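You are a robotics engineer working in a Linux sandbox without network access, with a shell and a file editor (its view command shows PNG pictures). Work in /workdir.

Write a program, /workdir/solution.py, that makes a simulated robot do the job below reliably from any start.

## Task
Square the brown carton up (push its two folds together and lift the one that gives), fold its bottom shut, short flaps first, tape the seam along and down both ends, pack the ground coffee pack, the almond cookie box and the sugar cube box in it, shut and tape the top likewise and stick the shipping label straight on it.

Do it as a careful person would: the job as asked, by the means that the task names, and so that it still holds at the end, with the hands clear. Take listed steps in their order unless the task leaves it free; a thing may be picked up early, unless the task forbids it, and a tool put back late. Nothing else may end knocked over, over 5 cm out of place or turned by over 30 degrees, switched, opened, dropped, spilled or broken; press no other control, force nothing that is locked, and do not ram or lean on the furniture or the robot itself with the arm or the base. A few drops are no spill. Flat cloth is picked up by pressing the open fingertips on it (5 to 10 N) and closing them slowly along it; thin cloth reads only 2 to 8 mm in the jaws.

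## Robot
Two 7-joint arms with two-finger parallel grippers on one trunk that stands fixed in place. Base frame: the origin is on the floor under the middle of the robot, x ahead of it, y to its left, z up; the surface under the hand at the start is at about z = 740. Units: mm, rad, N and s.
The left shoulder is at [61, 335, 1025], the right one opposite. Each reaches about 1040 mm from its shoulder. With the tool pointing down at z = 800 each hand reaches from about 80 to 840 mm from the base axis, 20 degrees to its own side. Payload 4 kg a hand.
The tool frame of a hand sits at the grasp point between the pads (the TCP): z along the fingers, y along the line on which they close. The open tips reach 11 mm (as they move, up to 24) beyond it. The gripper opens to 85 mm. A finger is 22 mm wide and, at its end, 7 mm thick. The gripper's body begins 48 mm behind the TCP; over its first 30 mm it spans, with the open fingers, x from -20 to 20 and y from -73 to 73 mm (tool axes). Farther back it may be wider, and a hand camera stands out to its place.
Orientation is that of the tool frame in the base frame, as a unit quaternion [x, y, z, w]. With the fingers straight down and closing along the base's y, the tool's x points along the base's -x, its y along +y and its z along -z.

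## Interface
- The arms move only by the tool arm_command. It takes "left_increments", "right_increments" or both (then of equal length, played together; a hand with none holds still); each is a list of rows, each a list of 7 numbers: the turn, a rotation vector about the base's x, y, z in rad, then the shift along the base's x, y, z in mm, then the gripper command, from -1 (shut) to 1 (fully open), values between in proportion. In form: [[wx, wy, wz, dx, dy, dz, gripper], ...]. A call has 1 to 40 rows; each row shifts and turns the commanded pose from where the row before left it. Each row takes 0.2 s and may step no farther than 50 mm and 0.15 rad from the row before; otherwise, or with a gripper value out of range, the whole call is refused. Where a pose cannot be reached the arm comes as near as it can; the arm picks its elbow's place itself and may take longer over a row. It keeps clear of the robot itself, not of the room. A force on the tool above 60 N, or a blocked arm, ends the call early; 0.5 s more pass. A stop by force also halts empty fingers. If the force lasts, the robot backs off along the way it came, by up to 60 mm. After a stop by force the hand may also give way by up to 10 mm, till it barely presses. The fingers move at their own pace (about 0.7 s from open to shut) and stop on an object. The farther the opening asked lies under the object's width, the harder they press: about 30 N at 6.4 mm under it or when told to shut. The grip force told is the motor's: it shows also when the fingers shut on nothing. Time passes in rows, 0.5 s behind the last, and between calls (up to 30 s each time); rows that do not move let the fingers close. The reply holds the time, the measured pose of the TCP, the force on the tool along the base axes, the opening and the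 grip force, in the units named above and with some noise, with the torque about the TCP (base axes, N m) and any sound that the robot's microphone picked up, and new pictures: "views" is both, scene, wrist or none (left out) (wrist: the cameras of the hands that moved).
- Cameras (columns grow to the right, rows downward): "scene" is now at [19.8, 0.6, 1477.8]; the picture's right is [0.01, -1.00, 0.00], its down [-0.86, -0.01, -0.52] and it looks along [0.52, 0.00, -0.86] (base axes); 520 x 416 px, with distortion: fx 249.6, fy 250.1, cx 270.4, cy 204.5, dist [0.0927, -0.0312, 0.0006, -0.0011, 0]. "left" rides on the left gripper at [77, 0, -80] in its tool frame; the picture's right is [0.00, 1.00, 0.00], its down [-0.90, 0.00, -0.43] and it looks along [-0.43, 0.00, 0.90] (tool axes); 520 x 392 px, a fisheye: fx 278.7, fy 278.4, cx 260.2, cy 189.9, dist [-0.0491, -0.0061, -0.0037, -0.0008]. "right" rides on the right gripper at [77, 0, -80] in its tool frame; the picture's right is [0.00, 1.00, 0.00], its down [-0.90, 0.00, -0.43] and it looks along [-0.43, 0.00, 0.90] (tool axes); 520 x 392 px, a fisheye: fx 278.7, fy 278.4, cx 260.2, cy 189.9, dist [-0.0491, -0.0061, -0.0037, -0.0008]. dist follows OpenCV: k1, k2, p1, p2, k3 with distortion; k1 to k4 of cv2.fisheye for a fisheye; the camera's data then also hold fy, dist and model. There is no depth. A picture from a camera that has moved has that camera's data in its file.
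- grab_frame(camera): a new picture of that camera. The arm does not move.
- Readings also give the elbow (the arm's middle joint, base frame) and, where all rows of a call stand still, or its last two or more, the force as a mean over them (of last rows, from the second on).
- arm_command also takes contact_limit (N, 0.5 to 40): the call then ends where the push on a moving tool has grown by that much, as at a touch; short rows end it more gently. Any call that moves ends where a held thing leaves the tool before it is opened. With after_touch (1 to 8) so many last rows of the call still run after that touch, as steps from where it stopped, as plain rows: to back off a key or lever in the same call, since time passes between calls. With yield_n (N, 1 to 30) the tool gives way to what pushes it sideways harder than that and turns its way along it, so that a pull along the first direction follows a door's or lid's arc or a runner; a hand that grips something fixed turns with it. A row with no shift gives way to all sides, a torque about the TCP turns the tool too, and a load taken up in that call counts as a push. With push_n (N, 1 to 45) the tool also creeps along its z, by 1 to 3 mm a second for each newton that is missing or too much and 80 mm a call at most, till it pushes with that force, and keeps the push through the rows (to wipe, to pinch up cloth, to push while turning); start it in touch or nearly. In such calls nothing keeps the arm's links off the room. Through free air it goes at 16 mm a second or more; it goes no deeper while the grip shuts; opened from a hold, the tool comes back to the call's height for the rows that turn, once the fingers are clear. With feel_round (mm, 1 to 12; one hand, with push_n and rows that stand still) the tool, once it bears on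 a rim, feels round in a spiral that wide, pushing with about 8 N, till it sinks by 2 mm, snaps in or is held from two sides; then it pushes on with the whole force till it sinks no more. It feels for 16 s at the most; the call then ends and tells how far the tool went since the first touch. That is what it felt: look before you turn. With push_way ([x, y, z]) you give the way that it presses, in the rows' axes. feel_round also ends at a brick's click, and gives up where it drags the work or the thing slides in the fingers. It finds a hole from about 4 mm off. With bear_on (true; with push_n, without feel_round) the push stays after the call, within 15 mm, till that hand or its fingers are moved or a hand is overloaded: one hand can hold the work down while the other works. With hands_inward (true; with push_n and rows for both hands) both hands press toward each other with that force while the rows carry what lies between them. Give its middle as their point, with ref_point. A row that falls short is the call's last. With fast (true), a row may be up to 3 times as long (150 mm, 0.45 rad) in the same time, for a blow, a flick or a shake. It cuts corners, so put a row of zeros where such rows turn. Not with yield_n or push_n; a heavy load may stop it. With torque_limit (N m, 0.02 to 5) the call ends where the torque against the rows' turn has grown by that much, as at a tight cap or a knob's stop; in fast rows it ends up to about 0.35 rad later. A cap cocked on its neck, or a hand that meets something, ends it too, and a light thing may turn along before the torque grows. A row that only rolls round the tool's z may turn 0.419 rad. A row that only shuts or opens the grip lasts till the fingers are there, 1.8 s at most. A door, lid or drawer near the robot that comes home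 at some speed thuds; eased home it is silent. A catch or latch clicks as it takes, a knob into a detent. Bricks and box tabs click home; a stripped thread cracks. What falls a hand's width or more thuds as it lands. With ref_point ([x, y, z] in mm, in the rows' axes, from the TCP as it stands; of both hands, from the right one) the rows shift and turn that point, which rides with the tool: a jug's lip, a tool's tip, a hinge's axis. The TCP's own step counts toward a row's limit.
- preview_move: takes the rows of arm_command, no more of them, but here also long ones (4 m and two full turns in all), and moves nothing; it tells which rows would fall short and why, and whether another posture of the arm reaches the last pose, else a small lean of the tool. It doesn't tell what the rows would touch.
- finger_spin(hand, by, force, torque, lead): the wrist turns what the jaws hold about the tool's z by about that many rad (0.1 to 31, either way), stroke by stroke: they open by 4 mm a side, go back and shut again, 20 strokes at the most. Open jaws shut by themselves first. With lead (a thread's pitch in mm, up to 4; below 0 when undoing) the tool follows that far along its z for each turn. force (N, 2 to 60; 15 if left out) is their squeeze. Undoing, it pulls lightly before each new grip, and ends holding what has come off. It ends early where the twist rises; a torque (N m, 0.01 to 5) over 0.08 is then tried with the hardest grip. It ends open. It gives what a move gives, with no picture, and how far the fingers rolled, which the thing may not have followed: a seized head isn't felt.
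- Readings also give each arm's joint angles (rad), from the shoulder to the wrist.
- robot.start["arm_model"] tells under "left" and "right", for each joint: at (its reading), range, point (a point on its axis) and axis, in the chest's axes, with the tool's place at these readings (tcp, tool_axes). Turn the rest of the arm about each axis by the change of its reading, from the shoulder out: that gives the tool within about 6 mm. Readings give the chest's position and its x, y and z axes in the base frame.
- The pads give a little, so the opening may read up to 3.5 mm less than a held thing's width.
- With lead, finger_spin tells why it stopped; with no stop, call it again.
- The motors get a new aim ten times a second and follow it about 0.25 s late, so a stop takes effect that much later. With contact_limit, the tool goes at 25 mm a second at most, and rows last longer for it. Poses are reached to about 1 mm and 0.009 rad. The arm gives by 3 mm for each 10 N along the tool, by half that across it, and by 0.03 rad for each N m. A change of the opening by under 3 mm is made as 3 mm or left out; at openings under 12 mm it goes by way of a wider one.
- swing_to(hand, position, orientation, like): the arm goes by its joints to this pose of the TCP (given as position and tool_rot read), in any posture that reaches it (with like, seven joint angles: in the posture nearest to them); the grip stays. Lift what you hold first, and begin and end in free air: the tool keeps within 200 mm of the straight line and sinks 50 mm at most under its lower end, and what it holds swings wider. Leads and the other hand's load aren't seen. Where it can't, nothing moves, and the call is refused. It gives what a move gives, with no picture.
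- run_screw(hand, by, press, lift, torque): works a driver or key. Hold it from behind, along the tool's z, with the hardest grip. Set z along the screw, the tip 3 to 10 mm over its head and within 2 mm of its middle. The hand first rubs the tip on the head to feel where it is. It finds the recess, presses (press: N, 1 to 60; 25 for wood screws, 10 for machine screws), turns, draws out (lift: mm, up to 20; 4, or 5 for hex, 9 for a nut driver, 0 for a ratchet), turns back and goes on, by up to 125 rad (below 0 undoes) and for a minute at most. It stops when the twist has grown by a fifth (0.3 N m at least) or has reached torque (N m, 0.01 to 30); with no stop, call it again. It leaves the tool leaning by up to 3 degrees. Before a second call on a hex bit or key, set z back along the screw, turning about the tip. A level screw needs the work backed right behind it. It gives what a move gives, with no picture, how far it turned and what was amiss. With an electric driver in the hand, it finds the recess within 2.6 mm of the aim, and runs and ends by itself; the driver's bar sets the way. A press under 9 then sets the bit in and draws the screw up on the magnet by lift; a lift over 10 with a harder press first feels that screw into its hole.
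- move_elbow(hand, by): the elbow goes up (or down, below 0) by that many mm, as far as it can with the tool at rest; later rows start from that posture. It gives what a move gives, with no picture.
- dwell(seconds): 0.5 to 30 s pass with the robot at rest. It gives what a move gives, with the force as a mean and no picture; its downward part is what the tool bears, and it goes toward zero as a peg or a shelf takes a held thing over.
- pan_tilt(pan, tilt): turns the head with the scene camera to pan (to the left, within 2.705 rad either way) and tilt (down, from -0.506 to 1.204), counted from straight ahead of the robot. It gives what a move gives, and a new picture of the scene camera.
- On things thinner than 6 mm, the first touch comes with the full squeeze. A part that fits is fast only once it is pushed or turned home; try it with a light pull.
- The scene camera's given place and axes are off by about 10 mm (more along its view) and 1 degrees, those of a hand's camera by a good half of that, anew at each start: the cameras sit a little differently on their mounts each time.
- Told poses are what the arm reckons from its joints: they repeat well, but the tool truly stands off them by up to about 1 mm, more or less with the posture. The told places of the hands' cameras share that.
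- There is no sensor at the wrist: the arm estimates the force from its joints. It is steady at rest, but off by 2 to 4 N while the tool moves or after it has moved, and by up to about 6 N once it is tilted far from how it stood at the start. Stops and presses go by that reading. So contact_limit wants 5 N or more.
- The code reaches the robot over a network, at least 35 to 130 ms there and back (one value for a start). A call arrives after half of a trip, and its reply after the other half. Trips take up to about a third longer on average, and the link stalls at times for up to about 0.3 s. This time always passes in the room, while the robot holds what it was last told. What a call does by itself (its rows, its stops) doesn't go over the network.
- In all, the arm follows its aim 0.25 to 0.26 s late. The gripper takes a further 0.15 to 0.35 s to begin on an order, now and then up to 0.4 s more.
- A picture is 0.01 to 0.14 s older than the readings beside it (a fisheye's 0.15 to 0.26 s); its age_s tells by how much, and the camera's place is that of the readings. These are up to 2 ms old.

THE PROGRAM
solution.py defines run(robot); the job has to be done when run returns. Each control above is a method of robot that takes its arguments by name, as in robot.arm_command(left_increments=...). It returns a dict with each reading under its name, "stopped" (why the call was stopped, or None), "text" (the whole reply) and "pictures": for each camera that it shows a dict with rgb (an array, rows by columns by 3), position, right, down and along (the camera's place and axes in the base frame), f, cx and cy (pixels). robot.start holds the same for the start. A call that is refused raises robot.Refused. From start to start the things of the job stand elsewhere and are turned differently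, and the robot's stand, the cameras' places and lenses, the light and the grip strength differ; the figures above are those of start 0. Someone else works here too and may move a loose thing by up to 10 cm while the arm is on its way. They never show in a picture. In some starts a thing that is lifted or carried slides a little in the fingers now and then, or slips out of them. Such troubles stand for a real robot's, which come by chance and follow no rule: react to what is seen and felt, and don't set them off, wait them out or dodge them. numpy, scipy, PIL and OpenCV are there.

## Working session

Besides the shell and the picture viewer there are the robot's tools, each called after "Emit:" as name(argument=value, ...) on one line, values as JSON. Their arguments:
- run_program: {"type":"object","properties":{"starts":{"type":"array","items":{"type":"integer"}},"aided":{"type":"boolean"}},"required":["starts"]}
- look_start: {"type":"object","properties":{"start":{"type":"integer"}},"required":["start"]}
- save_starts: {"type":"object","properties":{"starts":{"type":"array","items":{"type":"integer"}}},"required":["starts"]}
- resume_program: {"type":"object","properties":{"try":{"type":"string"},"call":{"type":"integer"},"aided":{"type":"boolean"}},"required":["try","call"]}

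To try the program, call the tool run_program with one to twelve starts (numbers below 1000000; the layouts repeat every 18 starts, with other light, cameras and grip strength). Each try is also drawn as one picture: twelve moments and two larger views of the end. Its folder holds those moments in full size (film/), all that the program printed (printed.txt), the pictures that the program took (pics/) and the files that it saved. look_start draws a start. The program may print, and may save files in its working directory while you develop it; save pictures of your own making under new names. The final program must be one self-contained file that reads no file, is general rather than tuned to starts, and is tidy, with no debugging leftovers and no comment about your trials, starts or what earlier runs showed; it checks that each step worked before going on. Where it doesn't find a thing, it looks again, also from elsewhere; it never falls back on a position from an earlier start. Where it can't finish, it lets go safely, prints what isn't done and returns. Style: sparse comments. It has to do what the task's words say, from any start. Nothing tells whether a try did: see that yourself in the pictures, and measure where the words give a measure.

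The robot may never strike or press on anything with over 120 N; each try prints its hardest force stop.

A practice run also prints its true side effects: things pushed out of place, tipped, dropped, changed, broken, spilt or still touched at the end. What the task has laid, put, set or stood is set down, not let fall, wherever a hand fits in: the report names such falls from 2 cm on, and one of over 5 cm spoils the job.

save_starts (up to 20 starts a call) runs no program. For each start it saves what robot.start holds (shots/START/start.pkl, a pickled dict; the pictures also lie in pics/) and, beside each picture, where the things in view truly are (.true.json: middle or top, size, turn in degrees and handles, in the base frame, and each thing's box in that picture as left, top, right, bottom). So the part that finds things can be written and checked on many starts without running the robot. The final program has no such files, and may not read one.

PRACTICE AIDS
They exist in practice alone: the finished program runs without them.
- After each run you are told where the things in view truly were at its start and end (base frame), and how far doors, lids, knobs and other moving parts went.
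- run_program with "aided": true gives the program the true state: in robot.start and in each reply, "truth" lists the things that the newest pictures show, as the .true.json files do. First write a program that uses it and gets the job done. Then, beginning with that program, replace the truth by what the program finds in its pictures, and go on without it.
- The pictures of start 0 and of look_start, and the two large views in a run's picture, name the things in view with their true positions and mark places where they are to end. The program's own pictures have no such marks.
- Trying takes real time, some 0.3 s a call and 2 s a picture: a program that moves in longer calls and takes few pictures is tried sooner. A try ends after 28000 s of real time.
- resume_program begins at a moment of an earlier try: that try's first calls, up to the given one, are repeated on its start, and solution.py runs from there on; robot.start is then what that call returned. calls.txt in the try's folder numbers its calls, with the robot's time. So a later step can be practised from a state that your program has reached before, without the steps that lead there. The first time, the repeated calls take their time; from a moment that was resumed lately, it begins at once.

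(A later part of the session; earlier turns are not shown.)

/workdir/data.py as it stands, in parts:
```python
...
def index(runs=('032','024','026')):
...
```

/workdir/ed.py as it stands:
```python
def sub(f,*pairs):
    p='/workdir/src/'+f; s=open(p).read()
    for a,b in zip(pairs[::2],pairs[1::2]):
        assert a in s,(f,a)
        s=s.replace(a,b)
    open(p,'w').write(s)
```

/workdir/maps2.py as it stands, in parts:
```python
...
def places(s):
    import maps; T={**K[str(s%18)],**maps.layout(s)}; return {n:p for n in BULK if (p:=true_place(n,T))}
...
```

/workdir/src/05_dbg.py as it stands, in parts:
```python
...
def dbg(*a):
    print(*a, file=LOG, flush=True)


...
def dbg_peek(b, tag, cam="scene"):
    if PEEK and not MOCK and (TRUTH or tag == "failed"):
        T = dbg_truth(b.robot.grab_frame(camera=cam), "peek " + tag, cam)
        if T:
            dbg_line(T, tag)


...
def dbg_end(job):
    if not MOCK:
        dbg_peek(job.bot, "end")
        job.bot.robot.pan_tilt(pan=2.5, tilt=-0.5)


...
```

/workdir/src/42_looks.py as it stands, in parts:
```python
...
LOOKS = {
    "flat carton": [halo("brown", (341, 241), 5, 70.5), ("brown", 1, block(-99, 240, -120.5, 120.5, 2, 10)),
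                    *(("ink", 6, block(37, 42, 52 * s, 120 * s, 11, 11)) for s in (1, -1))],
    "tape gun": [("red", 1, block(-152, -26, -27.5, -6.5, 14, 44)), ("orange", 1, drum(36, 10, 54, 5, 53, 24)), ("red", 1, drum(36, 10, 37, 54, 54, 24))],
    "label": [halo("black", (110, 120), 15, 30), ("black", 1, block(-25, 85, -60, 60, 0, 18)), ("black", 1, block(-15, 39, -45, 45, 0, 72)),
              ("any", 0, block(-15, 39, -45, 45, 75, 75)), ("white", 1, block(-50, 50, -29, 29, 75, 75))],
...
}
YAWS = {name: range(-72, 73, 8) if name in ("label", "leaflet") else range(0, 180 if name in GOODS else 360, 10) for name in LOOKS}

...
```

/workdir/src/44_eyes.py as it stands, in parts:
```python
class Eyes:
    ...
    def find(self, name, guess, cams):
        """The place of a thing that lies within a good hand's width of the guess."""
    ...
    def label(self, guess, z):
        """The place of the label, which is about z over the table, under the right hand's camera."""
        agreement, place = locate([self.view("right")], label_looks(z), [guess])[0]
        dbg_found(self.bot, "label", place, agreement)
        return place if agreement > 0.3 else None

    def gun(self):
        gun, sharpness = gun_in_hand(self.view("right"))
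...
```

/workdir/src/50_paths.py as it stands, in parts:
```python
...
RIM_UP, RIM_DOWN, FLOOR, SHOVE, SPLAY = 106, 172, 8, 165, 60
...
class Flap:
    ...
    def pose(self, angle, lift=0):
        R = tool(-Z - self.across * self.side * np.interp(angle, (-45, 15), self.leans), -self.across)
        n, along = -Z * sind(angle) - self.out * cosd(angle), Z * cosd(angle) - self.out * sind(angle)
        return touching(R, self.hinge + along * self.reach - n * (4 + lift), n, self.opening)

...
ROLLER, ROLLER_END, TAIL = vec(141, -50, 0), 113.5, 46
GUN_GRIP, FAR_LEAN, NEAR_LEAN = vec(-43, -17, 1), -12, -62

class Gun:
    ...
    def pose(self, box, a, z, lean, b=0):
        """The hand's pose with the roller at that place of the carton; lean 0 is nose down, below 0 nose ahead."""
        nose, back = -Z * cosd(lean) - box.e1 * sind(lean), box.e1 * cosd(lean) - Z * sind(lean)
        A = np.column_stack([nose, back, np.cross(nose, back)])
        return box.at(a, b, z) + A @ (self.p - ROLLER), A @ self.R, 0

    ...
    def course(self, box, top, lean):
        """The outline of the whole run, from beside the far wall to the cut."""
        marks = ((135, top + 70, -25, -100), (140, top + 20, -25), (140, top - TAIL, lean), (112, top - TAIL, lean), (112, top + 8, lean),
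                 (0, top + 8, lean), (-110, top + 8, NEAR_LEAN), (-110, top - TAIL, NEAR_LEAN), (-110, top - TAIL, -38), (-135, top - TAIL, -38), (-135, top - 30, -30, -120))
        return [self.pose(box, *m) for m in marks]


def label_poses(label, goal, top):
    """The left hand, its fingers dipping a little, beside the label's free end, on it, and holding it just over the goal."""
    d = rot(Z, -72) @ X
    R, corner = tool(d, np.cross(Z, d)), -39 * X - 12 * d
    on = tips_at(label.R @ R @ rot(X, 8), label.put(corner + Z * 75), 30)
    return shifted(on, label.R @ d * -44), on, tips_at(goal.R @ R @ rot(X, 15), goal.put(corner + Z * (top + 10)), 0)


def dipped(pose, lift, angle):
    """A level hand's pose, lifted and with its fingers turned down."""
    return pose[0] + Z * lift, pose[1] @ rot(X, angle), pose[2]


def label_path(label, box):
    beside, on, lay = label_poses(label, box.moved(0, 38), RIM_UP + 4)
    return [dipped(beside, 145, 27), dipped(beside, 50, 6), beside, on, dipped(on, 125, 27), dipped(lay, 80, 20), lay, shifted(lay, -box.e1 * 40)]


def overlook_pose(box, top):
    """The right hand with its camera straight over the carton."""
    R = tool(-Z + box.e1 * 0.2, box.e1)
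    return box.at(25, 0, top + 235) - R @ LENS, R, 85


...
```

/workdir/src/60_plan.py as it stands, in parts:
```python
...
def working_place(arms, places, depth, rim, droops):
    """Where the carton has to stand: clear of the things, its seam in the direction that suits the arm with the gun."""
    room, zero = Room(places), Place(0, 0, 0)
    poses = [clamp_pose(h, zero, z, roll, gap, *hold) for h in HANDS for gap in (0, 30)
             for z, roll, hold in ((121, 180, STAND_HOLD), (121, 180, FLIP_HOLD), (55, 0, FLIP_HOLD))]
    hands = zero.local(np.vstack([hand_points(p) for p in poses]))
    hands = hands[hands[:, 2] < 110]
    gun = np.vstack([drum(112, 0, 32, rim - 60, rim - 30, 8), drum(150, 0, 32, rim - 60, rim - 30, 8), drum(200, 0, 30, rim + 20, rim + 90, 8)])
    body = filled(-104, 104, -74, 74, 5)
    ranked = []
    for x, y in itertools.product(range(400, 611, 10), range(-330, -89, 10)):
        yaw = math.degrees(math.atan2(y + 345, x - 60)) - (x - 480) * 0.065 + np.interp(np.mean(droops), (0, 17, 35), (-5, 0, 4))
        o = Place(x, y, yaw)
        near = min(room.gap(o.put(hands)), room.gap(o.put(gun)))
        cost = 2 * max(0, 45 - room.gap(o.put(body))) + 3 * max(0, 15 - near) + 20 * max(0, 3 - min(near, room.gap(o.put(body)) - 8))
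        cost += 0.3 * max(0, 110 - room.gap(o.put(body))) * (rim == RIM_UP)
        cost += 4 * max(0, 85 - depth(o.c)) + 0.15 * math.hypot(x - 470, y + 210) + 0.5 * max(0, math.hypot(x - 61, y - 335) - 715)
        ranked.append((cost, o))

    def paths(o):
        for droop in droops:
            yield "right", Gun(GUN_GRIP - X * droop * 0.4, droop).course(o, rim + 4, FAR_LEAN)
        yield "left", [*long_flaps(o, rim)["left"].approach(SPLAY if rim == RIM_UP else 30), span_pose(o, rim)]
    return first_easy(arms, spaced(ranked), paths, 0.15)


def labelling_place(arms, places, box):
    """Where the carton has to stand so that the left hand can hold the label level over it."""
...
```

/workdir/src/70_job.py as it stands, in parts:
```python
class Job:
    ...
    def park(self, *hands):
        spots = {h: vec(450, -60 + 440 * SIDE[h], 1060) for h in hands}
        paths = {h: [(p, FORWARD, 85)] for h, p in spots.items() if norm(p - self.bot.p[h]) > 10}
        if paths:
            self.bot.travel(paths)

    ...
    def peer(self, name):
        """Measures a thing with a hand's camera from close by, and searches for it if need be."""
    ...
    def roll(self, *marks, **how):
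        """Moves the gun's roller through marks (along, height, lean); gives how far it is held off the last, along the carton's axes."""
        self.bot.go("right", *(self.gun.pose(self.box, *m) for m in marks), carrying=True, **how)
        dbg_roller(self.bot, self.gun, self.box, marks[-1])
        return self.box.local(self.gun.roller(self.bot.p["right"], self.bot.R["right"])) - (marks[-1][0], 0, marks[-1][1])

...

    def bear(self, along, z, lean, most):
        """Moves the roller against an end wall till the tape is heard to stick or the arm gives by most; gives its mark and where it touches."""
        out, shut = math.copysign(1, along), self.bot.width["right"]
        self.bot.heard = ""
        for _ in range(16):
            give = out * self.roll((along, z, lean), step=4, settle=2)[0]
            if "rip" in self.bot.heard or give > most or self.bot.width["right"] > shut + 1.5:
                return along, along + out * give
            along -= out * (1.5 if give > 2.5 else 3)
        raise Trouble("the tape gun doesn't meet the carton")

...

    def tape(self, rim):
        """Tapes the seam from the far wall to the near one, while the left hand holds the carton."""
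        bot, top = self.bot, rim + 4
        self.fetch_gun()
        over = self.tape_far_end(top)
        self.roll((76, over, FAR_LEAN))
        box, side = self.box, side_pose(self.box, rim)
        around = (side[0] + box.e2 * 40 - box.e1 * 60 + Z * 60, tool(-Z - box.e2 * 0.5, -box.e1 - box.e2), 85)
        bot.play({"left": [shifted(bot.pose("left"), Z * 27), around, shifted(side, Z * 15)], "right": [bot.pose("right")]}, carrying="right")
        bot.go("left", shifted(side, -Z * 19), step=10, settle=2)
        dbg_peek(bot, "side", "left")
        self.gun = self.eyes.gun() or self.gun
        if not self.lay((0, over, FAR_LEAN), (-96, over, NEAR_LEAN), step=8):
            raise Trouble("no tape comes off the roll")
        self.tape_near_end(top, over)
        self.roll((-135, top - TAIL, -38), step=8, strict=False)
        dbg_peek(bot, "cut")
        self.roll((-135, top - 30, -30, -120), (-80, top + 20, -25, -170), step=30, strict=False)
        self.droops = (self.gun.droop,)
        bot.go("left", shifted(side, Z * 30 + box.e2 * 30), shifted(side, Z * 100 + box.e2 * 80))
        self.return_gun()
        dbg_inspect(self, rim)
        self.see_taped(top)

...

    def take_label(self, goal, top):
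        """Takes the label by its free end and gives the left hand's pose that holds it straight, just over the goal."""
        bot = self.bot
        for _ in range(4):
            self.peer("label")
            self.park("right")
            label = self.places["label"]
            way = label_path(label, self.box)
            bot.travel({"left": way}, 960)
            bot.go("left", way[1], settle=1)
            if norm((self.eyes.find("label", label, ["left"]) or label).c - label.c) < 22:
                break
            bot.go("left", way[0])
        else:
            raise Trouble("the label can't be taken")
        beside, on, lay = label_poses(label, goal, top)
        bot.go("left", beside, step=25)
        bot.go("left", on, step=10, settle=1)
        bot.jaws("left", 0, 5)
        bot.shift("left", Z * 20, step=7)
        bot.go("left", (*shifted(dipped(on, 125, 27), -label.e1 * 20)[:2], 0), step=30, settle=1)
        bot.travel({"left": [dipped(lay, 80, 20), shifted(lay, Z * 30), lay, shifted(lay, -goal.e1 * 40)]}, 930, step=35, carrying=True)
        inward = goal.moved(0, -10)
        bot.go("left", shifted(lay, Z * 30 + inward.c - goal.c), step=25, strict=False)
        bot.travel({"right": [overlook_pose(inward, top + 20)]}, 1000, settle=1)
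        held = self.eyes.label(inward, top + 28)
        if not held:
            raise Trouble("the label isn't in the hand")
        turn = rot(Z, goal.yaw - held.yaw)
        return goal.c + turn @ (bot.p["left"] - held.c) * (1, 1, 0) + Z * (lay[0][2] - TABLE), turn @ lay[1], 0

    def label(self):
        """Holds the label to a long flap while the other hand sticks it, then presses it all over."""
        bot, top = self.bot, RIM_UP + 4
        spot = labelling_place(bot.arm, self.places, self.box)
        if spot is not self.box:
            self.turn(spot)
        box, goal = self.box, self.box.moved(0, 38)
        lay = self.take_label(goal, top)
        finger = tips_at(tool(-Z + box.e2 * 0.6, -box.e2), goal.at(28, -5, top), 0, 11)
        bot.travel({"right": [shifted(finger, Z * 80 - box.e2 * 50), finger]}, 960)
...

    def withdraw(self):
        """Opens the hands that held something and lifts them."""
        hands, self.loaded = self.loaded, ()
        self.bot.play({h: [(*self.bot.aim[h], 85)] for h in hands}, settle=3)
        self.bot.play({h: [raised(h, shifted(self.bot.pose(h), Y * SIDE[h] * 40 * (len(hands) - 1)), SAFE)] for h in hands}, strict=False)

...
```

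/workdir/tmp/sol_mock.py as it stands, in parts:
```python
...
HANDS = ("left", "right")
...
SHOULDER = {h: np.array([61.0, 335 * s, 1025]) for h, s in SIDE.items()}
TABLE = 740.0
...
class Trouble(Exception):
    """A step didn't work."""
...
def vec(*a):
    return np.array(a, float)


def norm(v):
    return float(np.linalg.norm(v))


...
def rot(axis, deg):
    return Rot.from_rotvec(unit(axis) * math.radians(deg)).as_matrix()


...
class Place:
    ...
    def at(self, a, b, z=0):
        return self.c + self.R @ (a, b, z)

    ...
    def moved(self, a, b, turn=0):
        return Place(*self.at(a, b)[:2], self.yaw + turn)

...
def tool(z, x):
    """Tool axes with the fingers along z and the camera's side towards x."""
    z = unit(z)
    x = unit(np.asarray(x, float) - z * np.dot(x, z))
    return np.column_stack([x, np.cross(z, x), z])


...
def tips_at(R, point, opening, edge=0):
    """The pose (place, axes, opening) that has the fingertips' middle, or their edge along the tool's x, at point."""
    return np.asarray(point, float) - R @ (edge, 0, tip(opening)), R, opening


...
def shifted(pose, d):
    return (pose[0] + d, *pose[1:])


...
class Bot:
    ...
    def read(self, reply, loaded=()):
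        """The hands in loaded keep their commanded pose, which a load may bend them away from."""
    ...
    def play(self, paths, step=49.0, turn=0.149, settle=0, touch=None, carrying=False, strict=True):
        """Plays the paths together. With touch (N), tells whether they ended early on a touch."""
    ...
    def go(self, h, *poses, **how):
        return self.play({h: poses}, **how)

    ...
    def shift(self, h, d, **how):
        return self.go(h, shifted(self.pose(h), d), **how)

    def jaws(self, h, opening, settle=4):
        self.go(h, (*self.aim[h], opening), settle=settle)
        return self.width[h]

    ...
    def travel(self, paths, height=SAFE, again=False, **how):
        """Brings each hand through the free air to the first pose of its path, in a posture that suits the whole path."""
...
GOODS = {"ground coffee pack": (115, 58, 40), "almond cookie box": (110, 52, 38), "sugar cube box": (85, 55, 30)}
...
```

View /workdir/tmp/m.png

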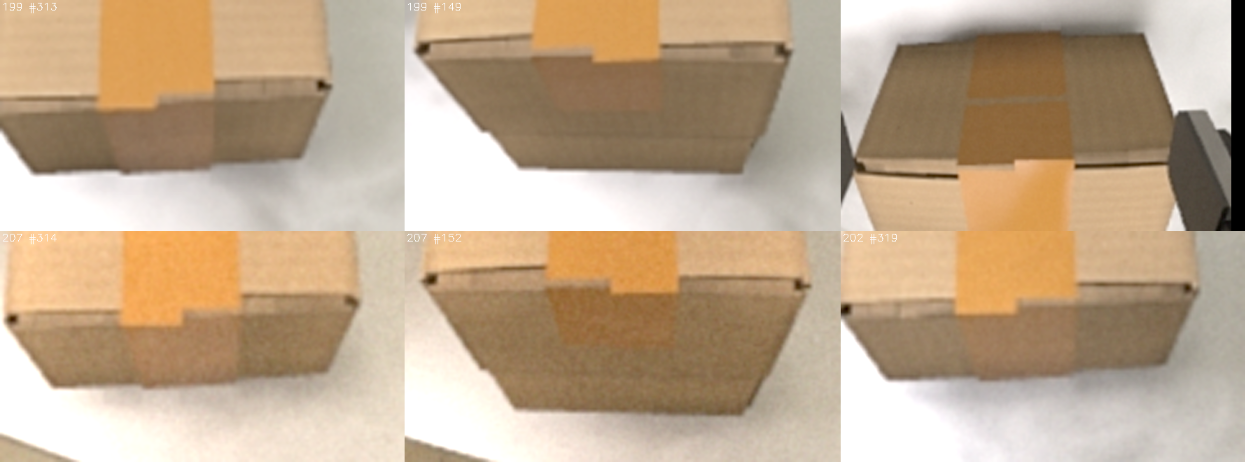

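```bash
cd /workdir; grep -l "left the tool" runs/*/log.txt; for r in 042_start9 032_start8; do grep -v "^        q" runs/$r/log.txt | grep -m1 -B6 -A2 "left the tool" | cut -c1-210; echo; done; grep -h "left the tool" runs/*/log.txt | cut -c1-60
```

```text
runs/009_start76/log.txt
runs/013_start4/log.txt
runs/013_start40/log.txt
runs/015_start4/log.txt
runs/016_start22/log.txt
runs/016_start4/log.txt
runs/016_start40/log.txt
runs/022_start22/log.txt
runs/023_start14/log.txt
runs/023_start22/log.txt
runs/023_start9/log.txt
runs/024_start14/log.txt
runs/024_start17/log.txt
runs/024_start9/log.txt
runs/026_start14/log.txt
runs/026_start9/log.txt
runs/027_start9/log.txt
runs/028_start9/log.txt
runs/032_start0/log.txt
runs/032_start1/log.txt
runs/032_start12/log.txt
runs/032_start13/log.txt
runs/032_start15/log.txt
runs/032_start2/log.txt
runs/032_start3/log.txt
runs/032_start5/log.txt
runs/032_start6/log.txt
runs/032_start8/log.txt
runs/034_start64/log.txt
runs/035_start59/log.txt
runs/041_start55/log.txt
runs/041_start59/log.txt
runs/041_start6/log.txt
runs/041_start9/log.txt
runs/042_start6/log.txt
runs/042_start9/log.txt
runs/043_start199/log.txt
runs/043_start200/log.txt
runs/043_start201/log.txt
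runs/043_start202/log.txt
runs/043_start205/log.txt
runs/043_start206/log.txt
runs/043_start207/log.txt
   give 18.7
#53 carry:1623 t=132 |l 566,-54,883 F-4,13,0 w62 |r 618,-236,887 F5,-14,1 w62
   give 20.9
   T over c=522,-92,869 yaw=-163.0 tilt=89 bb=-0 bt=-0 bw=92 fb=0 ft=0 lb=0 lt=0 lw=88 rb=0 rw=88
#55 carry:1629 t=134 |l 567,-55,875 F-3,13,6 w63 |r 618,-236,876 F5,-14,7 w63
   T set c=523,-92,861 yaw=-163.0 tilt=90 bb=-0 bt=0 bw=92 fb=0 ft=1 lb=0 lt=0 lw=88 rb=0 rw=88
#57 carry:1632 t=135 |l 559,-46,872 F0,-3,-1 w60 |r 621,-244,873 F-0,0,-0 w60 STOP row 3 (left hand): the held thing left the tool; the commanded pose is now the measured one
#58 carry:1632 t=136 |l 559,-46,872 F0,-3,-1 w60 |r 621,-243,872 F-0,0,-0 w60
#59 carry:1633 t=137 |l 543,4,1004 F1,-2,-1 w60 |r 636,-293,1003 F0,0,1 w60

#57 carry:1119 t=100 |l 535,-104,896 F-1,8,-1 w60 |r 555,-287,896 F-5,-8,-2 w61
   squeeze 8.3 at -6
#58 carry:1126 t=106 |l 489,-105,882 F-6,14,-1 w61 |r 550,-284,886 F1,-16,-2 w61
   T over c=448,-143,870 yaw=-161.0 tilt=88 bb=-0 bt=-0 bw=90 fb=0 ft=0 lb=0 lt=0 lw=90 rb=0 rw=90
#60 carry:1128 t=108 |l 490,-106,873 F-4,14,4 w62 |r 550,-285,873 F0,-16,2 w62
   T set c=449,-144,861 yaw=-161.0 tilt=90 bb=-0 bt=-0 bw=90 fb=0 ft=2 lb=0 lt=0 lw=90 rb=0 rw=90
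#62 carry:1130 t=109 |l 484,-94,873 F1,-1,-1 w60 |r 553,-293,873 F-4,-0,-1 w60 STOP row 3 (left hand): the held thing left the tool; the commanded pose is now the measured one
#63 carry:1130 t=110 |l 486,-95,872 F0,-0,-1 w60 |r 553,-291,872 F-3,-0,-0 w60
#64 carry:1131 t=111 |l 469,-45,1003 F1,0,-2 w60 |r 570,-341,1004 F-2,0,-1 w60

right off t=17.8 STOP:stopped in row 3 (left hand): the held
over t=21.3 STOP:stopped in row 10 (left hand): the held thi
turned t=51.9 STOP:stopped in row 5 (left hand): the held th
clamped t=56.5 STOP:stopped in row 4 (left hand): the held t
back t=35.3 STOP:stopped in row 3 (left hand): the held thin
free t=71.2 STOP:stopped in row 3 (left hand): the held thin
long off t=113.4 STOP:stopped in row 3 (left hand): the held
free t=54.3 STOP:stopped in row 3 (left hand): the held thin
long t=106.5 STOP:stopped in row 4 (right hand): the held th
free t=56.2 STOP:stopped in row 3 (left hand): the held thin
long off t=96.7 STOP:stopped in row 3 (right hand): the held
#30 square:922 t=43 |l 410,-122,926 F-2,0,0 w50 |r 439,-398,
#46 carry:974 t=100 |l 490,-103,947 F1,3,0 w60 |r 551,-284,9
#37 square:945 t=77 |l 395,4,980 F-0,1,0 w50 |r 404,-70,998 
#51 carry:974 t=104 |l 397,15,937 F-2,3,-1 w60 |r 412,-143,9
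#121 carry:974 t=234 |l 469,-31,982 F2,1,1 w62 |r 477,-225,9
#50 carry:981 t=92 |l 485,-95,873 F2,-1,-1 w60 |r 552,-292,8
#96 tape:1111 t=180 |l 402,-210,951 F0,0,-1 w85 |r 525,-189,
#130 carry:977 t=245 |l 464,-35,980 F3,1,-2 w60 |r 471,-222,
#135 carry:981 t=255 |l 444,-111,828 F2,-1,-1 w60 |r 495,-31
#55 carry:981 t=107 |l 485,-95,873 F1,-2,-0 w60 |r 553,-292,
#99 tape:1111 t=180 |l 415,-204,950 F1,-1,-0 w85 |r 537,-181
#140 carry:981 t=264 |l 430,-114,828 F1,-2,-1 w70 |r 510,-30
#239 tape:1111 t=431 |l 410,-208,885 F-1,-0,0 w85 |r 530,-17
#46 carry:981 t=86 |l 561,-56,872 F0,-2,-2 w60 |r 619,-255,8
#136 carry:981 t=251 |l 504,-74,829 F0,-2,0 w60 |r 574,-267,
#50 carry:995 t=92 |l 485,-95,872 F1,0,2 w60 |r 553,-291,872
#96 tape:1125 t=180 |l 412,-200,951 F-0,1,-0 w85 |r 536,-182
#46 carry:995 t=85 |l 561,-56,873 F-0,-0,-1 w60 |r 619,-255,
#94 tape:1125 t=165 |l 484,-158,951 F0,-0,0 w85 |r 605,-142,
#46 carry:995 t=85 |l 560,-55,873 F0,-2,-1 w60 |r 620,-256,8
#46 carry:995 t=84 |l 561,-56,874 F1,-3,-2 w60 |r 619,-256,8
#65 shut:1044 t=117 |l 529,-138,929 F1,-2,-2 w60 |r 549,-207
#58 carry:1130 t=109 |l 486,-94,873 F1,-2,-3 w60 |r 553,-291
#111 tape:1260 t=202 |l 423,-208,948 F-1,0,-2 w85 |r 546,-19
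#147 carry:1126 t=272 |l 465,-37,985 F1,-2,-2 w61 |r 474,-22
#51 carry:1130 t=101 |l 485,-95,873 F1,-1,-0 w60 |r 552,-291
#78 shut:1180 t=160 |l 464,-186,934 F-1,1,3 w60 |r 490,-258,
#104 tape:1260 t=203 |l 406,-210,948 F1,-2,1 w85 |r 528,-191
#143 carry:1130 t=280 |l 453,-140,828 F0,-1,-1 w60 |r 506,-3
#239 tape:1260 t=462 |l 424,-241,882 F0,-0,-0 w85 |r 544,-22
#88 carry:1130 t=176 |l 485,-95,872 F-1,-1,-2 w60 |r 553,-29
#137 tape:1260 t=260 |l 418,-212,950 F3,-1,-1 w85 |r 539,-19
#178 carry:1130 t=342 |l 420,-124,828 F4,-1,-1 w60 |r 500,-3
#282 tape:1260 t=523 |l 396,-216,885 F2,1,-1 w85 |r 515,-186
#43 carry:1130 t=99 |l 484,-95,872 F-1,-2,2 w60 |r 554,-292,
#99 tape:1260 t=193 |l 420,-207,950 F0,1,1 w85 |r 543,-191,1
#137 carry:1126 t=266 |l 468,-36,988 F-1,-0,3 w60 |r 476,-22
#142 carry:1130 t=275 |l 441,-101,828 F-0,-1,2 w60 |r 498,-2
#244 tape:1260 t=446 |l 418,-189,886 F1,0,-0 w85 |r 544,-182
#50 carry:1130 t=90 |l 485,-96,873 F-0,0,4 w60 |r 553,-291,8
#109 tape:1260 t=196 |l 408,-221,949 F-0,-2,1 w85 |r 530,-20
#150 carry:1130 t=274 |l 458,-119,828 F-0,-1,2 w59 |r 503,-3
#253 tape:1260 t=452 |l 428,-239,884 F1,-0,1 w85 |r 550,-230
#36 square:1092 t=60 |l 464,19,950 F0,-0,0 w50 |r 458,-43,96
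#59 carry:1130 t=115 |l 432,-25,872 F-0,-1,-0 w60 |r 538,-20
#115 tape:1260 t=216 |l 378,-162,952 F1,-2,0 w85 |r 499,-122
#157 carry:1130 t=297 |l 367,-41,828 F1,-2,-1 w60 |r 473,-21
#262 tape:1260 t=481 |l 363,-148,887 F0,0,-0 w85 |r 494,-131
#62 carry:1130 t=128 |l 497,-94,872 F2,-0,-2 w60 |r 561,-292
#114 tape:1260 t=226 |l 418,-220,948 F-0,1,1 w85 |r 536,-195
#146 carry:1126 t=289 |l 461,-34,980 F2,2,-2 w60 |r 470,-223
#151 carry:1130 t=299 |l 436,-144,828 F1,-0,-3 w60 |r 502,-3
#54 carry:1130 t=107 |l 556,-87,872 F-1,-0,0 w59 |r 605,-288
#82 shut:1180 t=156 |l 523,-161,929 F-0,-1,1 w60 |r 551,-273
#54 carry:1130 t=114 |l 546,-97,872 F1,-1,1 w60 |r 596,-298,
#103 tape:1260 t=200 |l 466,-203,948 F2,-1,1 w85 |r 585,-185
#140 carry:1130 t=280 |l 491,-120,828 F2,1,0 w60 |r 548,-319
#239 tape:1260 t=458 |l 460,-220,883 F2,-0,1 w85 |r 580,-196
#62 carry:1130 t=109 |l 484,-94,873 F1,-1,-1 w60 |r 553,-293
#118 tape:1260 t=212 |l 419,-212,950 F1,0,-2 w85 |r 544,-196
#154 carry:1130 t=282 |l 431,-150,828 F1,-1,-1 w59 |r 488,-3
#206 pick:1332 t=375 |l 450,380,1060 F-0,0,-0 w85 |r 508,9,9
#62 carry:1610 t=155 |l 485,-94,874 F-0,-3,0 w60 |r 553,-292
#120 let_go:1964 t=311 |l 392,-202,1034 F-1,0,1 w85 |r 485,-
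#62 carry:1611 t=150 |l 555,-87,873 F4,0,-4 w60 |r 605,-289,
#114 tape:1790 t=244 |l 467,-188,945 F1,-0,-1 w85 |r 587,-18
#64 carry:1632 t=160 |l 485,-95,872 F1,-1,-1 w60 |r 554,-292
#114 let_go:1986 t=238 |l 401,-196,1034 F0,0,-1 w85 |r 444,-
#64 carry:1632 t=156 |l 555,-88,872 F4,-0,-3 w60 |r 605,-288
#115 tape:1811 t=250 |l 466,-206,943 F2,-1,-1 w85 |r 583,-18
#64 carry:1632 t=160 |l 545,-97,872 F1,-1,2 w59 |r 594,-299,
#111 tape:1811 t=251 |l 456,-218,942 F2,-2,2 w85 |r 576,-195
#170 carry:1632 t=374 |l 490,-121,829 F3,-1,2 w60 |r 550,-32
#275 tape:1811 t=583 |l 473,-249,874 F3,0,2 w85 |r 591,-222,
#65 carry:1632 t=154 |l 558,-46,872 F-1,-2,-0 w60 |r 620,-24
#59 carry:1632 t=145 |l 546,-97,872 F1,-1,-1 w60 |r 595,-298
#120 tape:1810 t=259 |l 464,-202,944 F2,-2,1 w85 |r 586,-193
#182 carry:1632 t=384 |l 492,-122,829 F2,-0,0 w60 |r 549,-32
#303 tape:1810 t=611 |l 461,-228,878 F3,2,2 w85 |r 582,-205,
#57 carry:1632 t=135 |l 559,-46,872 F0,-3,-1 w60 |r 621,-244
#104 tape_far_end:1778 t=228 |l 480,-170,927 F-1,2,8 w88 |r 
#108 let_go:1985 t=229 |l 465,-151,1024 F-0,0,0 w85 |r 602,-
#63 carry:1638 t=146 |l 485,-95,871 F0,-2,-1 w60 |r 552,-292
#173 carry:1638 t=359 |l 439,-152,829 F-0,-3,0 w59 |r 502,-3
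#70 carry:1638 t=160 |l 420,-34,872 F1,-0,-2 w60 |r 529,-212
#131 tape:1823 t=277 |l 370,-158,952 F1,0,-1 w85 |r 494,-130
#190 carry:1638 t=389 |l 356,-41,828 F1,0,-1 w60 |r 463,-220
#327 tape:1823 t=654 |l 360,-148,883 F-1,0,0 w85 |r 481,-111
#63 carry:1638 t=146 |l 510,-95,873 F1,-0,1 w60 |r 570,-295,
#116 tape:1823 t=246 |l 427,-190,949 F2,-1,1 w85 |r 554,-191
#174 carry:1638 t=363 |l 461,-129,829 F1,-0,1 w59 |r 498,-33
#308 tape:1823 t=618 |l 423,-191,882 F1,0,0 w85 |r 548,-199,
#338 tail:1787 t=666 |l 476,-143,858 F1,1,2 w85 |r 257,-253,
#66 carry:1638 t=150 |l 486,-95,873 F-3,-0,-1 w60 |r 554,-29
#122 tape:1823 t=263 |l 415,-206,949 F1,-1,-0 w85 |r 536,-18
#172 carry:1638 t=368 |l 403,-99,829 F-1,1,0 w60 |r 498,-282
#294 tape:1823 t=596 |l 396,-199,882 F-0,-2,-0 w85 |r 512,-1
#67 carry:1638 t=152 |l 485,-95,872 F-4,1,1 w59 |r 554,-292,
#124 tape:1823 t=265 |l 412,-196,950 F1,-0,-0 w85 |r 538,-18
#173 carry:1638 t=364 |l 404,-140,828 F-0,1,-1 w59 |r 456,-3
#277 tape:1823 t=554 |l 378,-246,881 F-2,1,1 w85 |r 500,-236
#76 carry:1638 t=169 |l 486,-95,872 F1,2,0 w59 |r 552,-291,8
#132 tape:1823 t=278 |l 402,-195,950 F-1,1,0 w85 |r 530,-188
#183 carry:1638 t=377 |l 431,-149,828 F0,2,1 w59 |r 469,-350
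#301 tape:1823 t=590 |l 390,-267,877 F-2,2,-1 w85 |r 516,-26
#57 carry:1638 t=131 |l 562,-67,873 F1,-2,0 w60 |r 618,-266,
#125 tape:1823 t=254 |l 465,-172,949 F1,-1,-1 w85 |r 588,-16
#176 carry:1638 t=363 |l 506,-82,828 F1,-1,1 w60 |r 574,-277
```

```bash
cd /workdir; grep -v "^        q" runs/042_start9/log.txt | grep -B8 -A1 "^#104" | cut -c1-200; echo; grep -v "^        q" runs/032_start8/log.txt | grep -B4 -A3 "^#206" | cut -c1-200; python3 pic.py 042_start9 "failed right" "failed scene:-1:200,150,460,380" "find tape gun<refind<return"
```

```text
#97 fetch_gun:1723 t=215 |l 480,-170,922 F0,1,20 w88 |r 582,-436,880 F0,-0,-0 w55
   found tape gun 625 -420 1.8 q 0.92 ERR 1.4 0.6 -0.2
#99 fetch_gun:1726 t=217 |l 480,-170,922 F0,1,20 w88 |r 583,-438,820 F1,-0,0 w55
#100 fetch_gun:1727 t=219 |l 480,-170,922 F-0,1,20 w88 |r 583,-439,770 F0,-1,0 w55
#101 fetch_gun:1727 t=222 |l 480,-170,922 F0,1,20 w88 |r 583,-438,770 F0,-1,0 w22
#102 fetch_gun:1728 t=225 |l 480,-170,922 F-0,1,20 w88 |r 583,-439,1040 F0,-1,-3 w22
   gun droop 35.6 q 0.88 [-54.1 -16.4  -6.2] TRUE 35.9 [-52.6 -17.4  -5.9]
   posture right -1.00 -> -1.00 None
#104 tape_far_end:1778 t=228 |l 480,-170,927 F-1,2,8 w88 |r 602,-360,1092 F-0,0,1 w0 heard=thud STOP row 5 (right hand): the held thing left the tool; the commanded pose is now the measured one
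FAILED the held thing slipped out | run:2004 <lambda>:1992 tape:1806 tape_far_end:1778 travel:568 play:492

#201 pick:1327 t=369 |l 451,380,1060 F-0,0,-0 w85 |r 506,10,853 F-0,-2,-2 w73
#203 pick:1330 t=370 |l 451,380,1060 F0,0,-0 w85 |r 507,9,802 F0,-0,-0 w73
#204 pick:1331 t=372 |l 451,380,1060 F-0,0,-0 w85 |r 508,9,768 F-0,1,-1 w73
#205 pick:1331 t=374 |l 451,380,1060 F-0,0,-0 w85 |r 508,9,768 F-0,0,-1 w55
#206 pick:1332 t=375 |l 450,380,1060 F-0,0,-0 w85 |r 508,9,903 F0,-1,-0 w47 STOP row 5 (right hand): the held thing left the tool; the commanded pose is now the measured one
FAILED the held thing slipped out | run:1419 pack:1350 pick:1332 go:441 play:430
   T failed c=446,-206,792 yaw=16.0 tilt=90 bb=90 fb=90 ft=-40 lb=90 lt=0 rb=90 rt=0 rw=87
   T failed c=446,-206,792 yaw=16.0 tilt=90 bb=90 fb=90 ft=-40 lt=0 lw=87 rb=90 rt=0 rw=87
```

View /workdir/tmp/m.png

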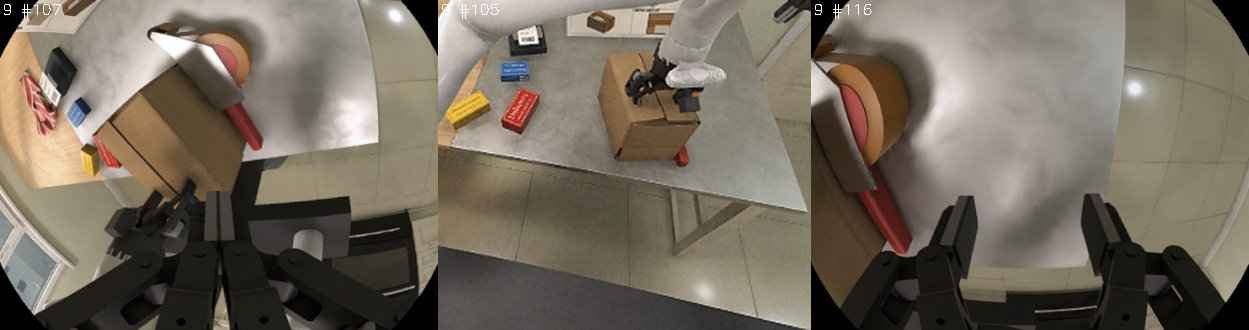

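```bash
cd /workdir; cat > tmp/e1.py <<'E'
exec(open('/workdir/ed.py').read())
sub('50_paths.py','vec(-43, -17, 1), -12, -62','vec(-43, -17, 1), -12, -56')
sub('60_plan.py','''        cost += 4 * max(0, 85 - depth(o.c)) + 0.15 * math.hypot(x - 470, y + 210) + 0.5 * max(0, math.hypot(x - 61, y - 335) - 715)
''','''        cost += 4 * max(0, 85 - depth(o.c)) + 0.15 * math.hypot(x - 485, y + 205) + 0.5 * max(0, math.hypot(x - 61, y - 335) - 715)
        handle = norm((o.at(-343, 0) - SHOULDER["right"])[:2])
        cost += 3 * max(0, 100 - handle) + 30 * max(0, 88 - handle)
''','itertools.product(range(400, 611, 10), range(-330, -89, 10))','itertools.product(range(420, 611, 10), range(-330, -89, 10))',
'''clear of the things, its seam in the direction that suits the arm with the gun."""''','''clear of the things, its seam in the direction that suits the arm with the gun, and so far
    away that the gun's handle passes the shoulder."""''')
sub('42_looks.py','''YAWS = {name: range(-72, 73, 8) if name in ("label", "leaflet") else range(0, 180 if name in GOODS else 360, 10) for name in LOOKS}''',
'''YAWS = {"flat carton": range(-150, 21, 10), "tape gun": range(0, 360, 10), "label": range(-72, 73, 8), "leaflet": range(-72, 73, 8),
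        **{name: range(0, 180, 10) for name in GOODS}}''')
sub('44_eyes.py','''        return place if agreement > 0.3 else None

    def gun''','''        return place if agreement > 0.18 and norm(place.c - guess.c) < 50 else None

    def gun''')
s=open('/workdir/src/70_job.py').read()
a=s.index('    def bear(self'); b=s.index('    def tape(self, rim)')
s=s[:a]+'''    def bear(self, along, z, lean, least, most):
        """Moves the roller against an end wall till the arm gives by least and the tape is heard to stick, or by most; gives its mark and offset."""
        out, shut = math.copysign(1, along), self.bot.width["right"]
        self.bot.heard = ""
        for _ in range(16):
            off = self.roll((along, z, lean), step=4, settle=2)
            if out * off[0] > (least if "rip" in self.bot.heard else most) or self.bot.width["right"] > shut + 1.5:
                return along, off
            along -= out * (1.5 if out * off[0] > 2 else 3)
        raise Trouble("the tape gun doesn't meet the carton")

    def tail(self, along, start, end, lean, *give):
        """Lays tape on an end wall from one height to another; gives the roller's last mark and where it touches."""
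        out = math.copysign(1, along)
        for firmer in (1.5, 3, 4.5):
            mark, off = self.bear(along, start, lean, *give)
            last = (mark - out * firmer, end - np.clip(off[2] + start - self.level, -9, 4), lean)
            if self.lay(last, step=5):
                return last, mark + off[0]
            dbg("   NO RIP")
            along = mark + off[0] + out * 3
            self.roll((along, *last[1:]), (along, start, lean), step=8)
        raise Trouble("the tape doesn't stick to the carton's end")

    def tape_far_end(self, top):
        """Sticks the tape to the far wall and rolls it up onto the top; gives the roller's height there."""
        self.bot.travel({"right": self.gun.course(self.box, top, FAR_LEAN)}, carrying=True)
        self.roll((142, top + 20, FAR_LEAN), (132, top - TAIL, FAR_LEAN), step=30, settle=2)
        self.gun = self.eyes.gun() or self.gun
        (far, _, _), touch = self.tail(118, top - TAIL, top - 3, FAR_LEAN, 4.5, 9)
        self.box, far = self.box.moved(touch - ROLLER_END, 0), far - touch + ROLLER_END
        over = top + (6 if top > RIM_DOWN else 3)
        self.roll((far, top, FAR_LEAN), (far - 2, over - 2, FAR_LEAN), (far - 6, over, FAR_LEAN), (80, over, FAR_LEAN), step=4, settle=2)
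        return over + np.clip(self.roll((78, over, FAR_LEAN), settle=1)[2] - 4.5, -4, 4)

    def tape_near_end(self, top, over):
        """Rolls the tape round the edge and down the near wall, and tilts the gun till its blade cuts."""
        sag = self.roll((-105, over, NEAR_LEAN), (-113, over - 1, NEAR_LEAN), (-118, top - 2, NEAR_LEAN), (-118, top - 6, NEAR_LEAN), step=3, settle=2)[2]
        (near, z, _), _ = self.tail(-114, top - 9 - np.clip(sag, -6, 3), top - TAIL, NEAR_LEAN, 2.2, 3.5)
        for push, lean in ((0, -47), (0, -42), (0, -38), (1, -35), (3, -32), (3, -50), (5, -40), (7, -30)):
            self.roll((near + push, z, lean), step=6, settle=2)
            if "snap" in self.bot.heard:
                return
        raise Trouble("the tape isn't cut")

'''+s[b:]
s=s.replace("np.clip(off[2] + start - self.level, -9, 4)","np.clip(off[2], -9, 4)")
a=s.index('    def take_label(self'); b=s.index('    def withdraw(self')
s=s[:a]+'''    def take_label(self, goal, top):
        """Takes the label by its free end with the left hand."""
        bot = self.bot
        for _ in range(4):
            self.peer("label")
            self.park("right")
            label = self.places["label"]
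            way = label_path(label, self.box)
            bot.travel({"left": way}, 960)
            bot.go("left", way[1], settle=1)
            if norm((self.eyes.find("label", label, ["left"]) or label).c - label.c) < 22:
                break
            bot.go("left", way[0])
        else:
            raise Trouble("the label can't be taken")
        beside, on, _ = label_poses(label, goal, top)
        bot.go("left", beside, step=25)
        bot.go("left", on, step=10, settle=1)
        bot.jaws("left", 0, 5)
        bot.shift("left", Z * 20, step=7)
        bot.go("left", (*shifted(dipped(on, 125, 27), -label.e1 * 20)[:2], 0), step=30, settle=1)

    def aim_label(self, goal, top):
        """Shows the label to the right hand's camera, and gives the left hand's pose that holds it straight, just over the goal."""
        bot, inward = self.bot, goal.moved(0, -20)
        lay = label_poses(self.places["label"], goal, top)[2]
        self.park("right")
        bot.travel({"left": [dipped(lay, 80, 20), shifted(lay, Z * 30), lay, shifted(lay, -goal.e1 * 40)]}, 930, step=35)
        bot.go("left", shifted(lay, Z * 30 + inward.c - goal.c), step=25, strict=False)
        bot.travel({"right": [overlook_pose(inward, top + 20)]}, 1000, settle=1)
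        held = self.eyes.label(inward, top + 32)
        if not held:
            return None
        turn = rot(Z, goal.yaw - held.yaw)
        return goal.c + turn @ (bot.p["left"] - held.c) * (1, 1, 0) + Z * (lay[0][2] - TABLE), turn @ lay[1], 0

    def stick_label(self, lay, goal, top):
        """Pins the label's far end to the carton with the right hand while the left one slips out from under it; gives its place if it stays."""
        bot = self.bot
        finger = tips_at(tool(-Z + goal.e2 * 0.6, -goal.e2), goal.at(25, -5, top), 0, 11)
        bot.travel({"right": [shifted(finger, Z * 80 - goal.e2 * 50), finger]}, 960)
        bot.go("left", shifted(lay, Z * 30), lay, step=8, settle=1)
        dbg_peek(bot, "label down", "right")
        bot.go("right", shifted(finger, Z * 25), shifted(finger, Z * 12), step=25)
        bot.go("right", shifted(finger, -Z * 10), step=4, touch=8)
        bot.shift("right", -Z * 4.5, settle=3)
        bot.go("left", (lay[0] + Z * 1.5, lay[1], 16), settle=3)
        bot.shift("left", -goal.e1 * 40, step=6, strict=False)
        dbg_peek(bot, "label free", "right")
        bot.play({"left": [dipped(shifted(bot.pose("left"), goal.e1 * 15), 60, 20)], "right": [shifted(finger, Z * 40)]}, strict=False)
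        bot.go("left", tips_at(tool(-Z - goal.e2 * 0.5, goal.e1), goal.at(20, 180, top + 110), 0), strict=False)
        bot.go("right", overlook_pose(goal, top - 20), settle=1)
        return self.eyes.label(goal, top + 2)

    def label(self):
        """Sticks the label on a long flap and presses it all over."""
        bot, top = self.bot, RIM_UP + 4
        spot = labelling_place(bot.arm, self.places, self.box)
        if spot is not self.box:
            self.turn(spot)
        goal, lay, stuck = self.box.moved(0, 38), None, None
        for _ in range(4):
            if not lay:
                self.take_label(goal, top)
            lay = self.aim_label(goal, top)
            stuck = lay and self.stick_label(lay, goal, top)
            if stuck:
                break
        else:
            raise Trouble("the label doesn't stay on the carton")
        for along in (36, 0, -36):
            dab = tips_at(tool(-Z, goal.e1), stuck.at(along, 0, top), 26)
            bot.go("right", shifted(dab, Z * 25), shifted(dab, Z * 8), step=25)
            bot.go("right", shifted(dab, -Z * 12), step=4, touch=8)
            bot.go("right", shifted(bot.pose("right"), -Z * 3), shifted(dab, Z * 25), step=15)
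        bot.travel({"right": [overlook_pose(goal, top - 20)]}, 900, settle=1)
        stuck = self.eyes.label(stuck, top)
        dbg_peek(bot, "label end")
        self.park(*HANDS)
        if not stuck or abs(stuck.yaw - goal.yaw) > 8:
            raise Trouble("the label doesn't lie straight on the carton")

'''+s[b:]
open('/workdir/src/70_job.py','w').write(s)
sub('05_dbg.py','''        dbg_peek(job.bot, "end")
        job.bot.robot.pan_tilt(pan=2.5, tilt=-0.5)
''','''        dbg_peek(job.bot, "end")
''')
E
python3 tmp/e1.py; ./mockall.sh
```

```text
start 0 t=575 peerL2 slidR1 carrR0 see_L!2 takeL2 labeL!3 
start 2 t=660 survL3 peerR1 peerR0 carrR1 see_L!3 see_R1 see_R0 carrL0 see_L!2 pickL1 pickL1 foldL1 takeL1 labeL!3 
     take_folds:1468 R tape gun 4; carry:1535 L limit [4] 0; carry:1535 L UNR [4] -2
start 4 t=611 peerL1 peerR1 carrL2 see_L!3 carrL1 see_L!2 aim_L1 labeL!3 
start 6 t=600 survR3 see_L!3 see_L!3 takeL1 labeL!3 
start 8 t=643 see_L!3 see_R0 carrL1 see_L!2 see_R0 takeL2 labeL!3 
     put_down:1812 L table -3
start 10 t=603 peerL1 carrL!2 see_L!3 see_R1 carrL1 see_L!2 see_R0 takeL1 labeL!3 
start 12 t=644 survR3 pickL2 carrL3 carrL1 see_L!2 takeL2 labeL!3 
     put_down:1812 L table -3; pick:1798 L open carton 4
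start 14 t=592 squaR1 carrR1 carrL1 see_R0 carrL0 see_L!2 see_R0 takeL2 labeL!3 
start 16 t=605 survR3 carrR0 carrL1 carrL0 see_L2 takeL3 labeL!3 
start 1 t=592 survR2 peerL1 carrL2 carrL0 see_L!3 takeL1 aim_L1 
start 3 t=650 survR3 pickL1 carrR0 carrL3 see_R0 carrL0 see_L!2 takeL3 aim_L!1 
     put_down:1812 L table -3
start 5 t=588 see_L!3 tapeR1 carrR1 see_L!3 takeL1 
start 7 t=576 survR3 peerL1 carrR0 retuR1 see_L!2 takeL1 labeL!3 
     tape:1751 R limit [6] 0; return_gun:1670 R limit [6] 0
start 9 t=573 tapeR2 carrR1 carrL1 see_L!3 takeL3 
start 11 t=586 see_L!4 see_R1 carrL1 see_L!3 takeL2 labeL!3 
start 13 t=561 peerL1 see_R1 see_L!2 takeL1 labeL!3 
start 15 t=594 see_R1 carrL0 see_L!2 takeL3 
start 17 t=607 survR3 carrR0 carrL0 tapeR2 retuR1 carrR1 carrL0 see_L!3 foldR0 takeL2 labeL!3 
```

```bash
cd /workdir; python3 mk.py inspect
```

```text
2050 lines
```

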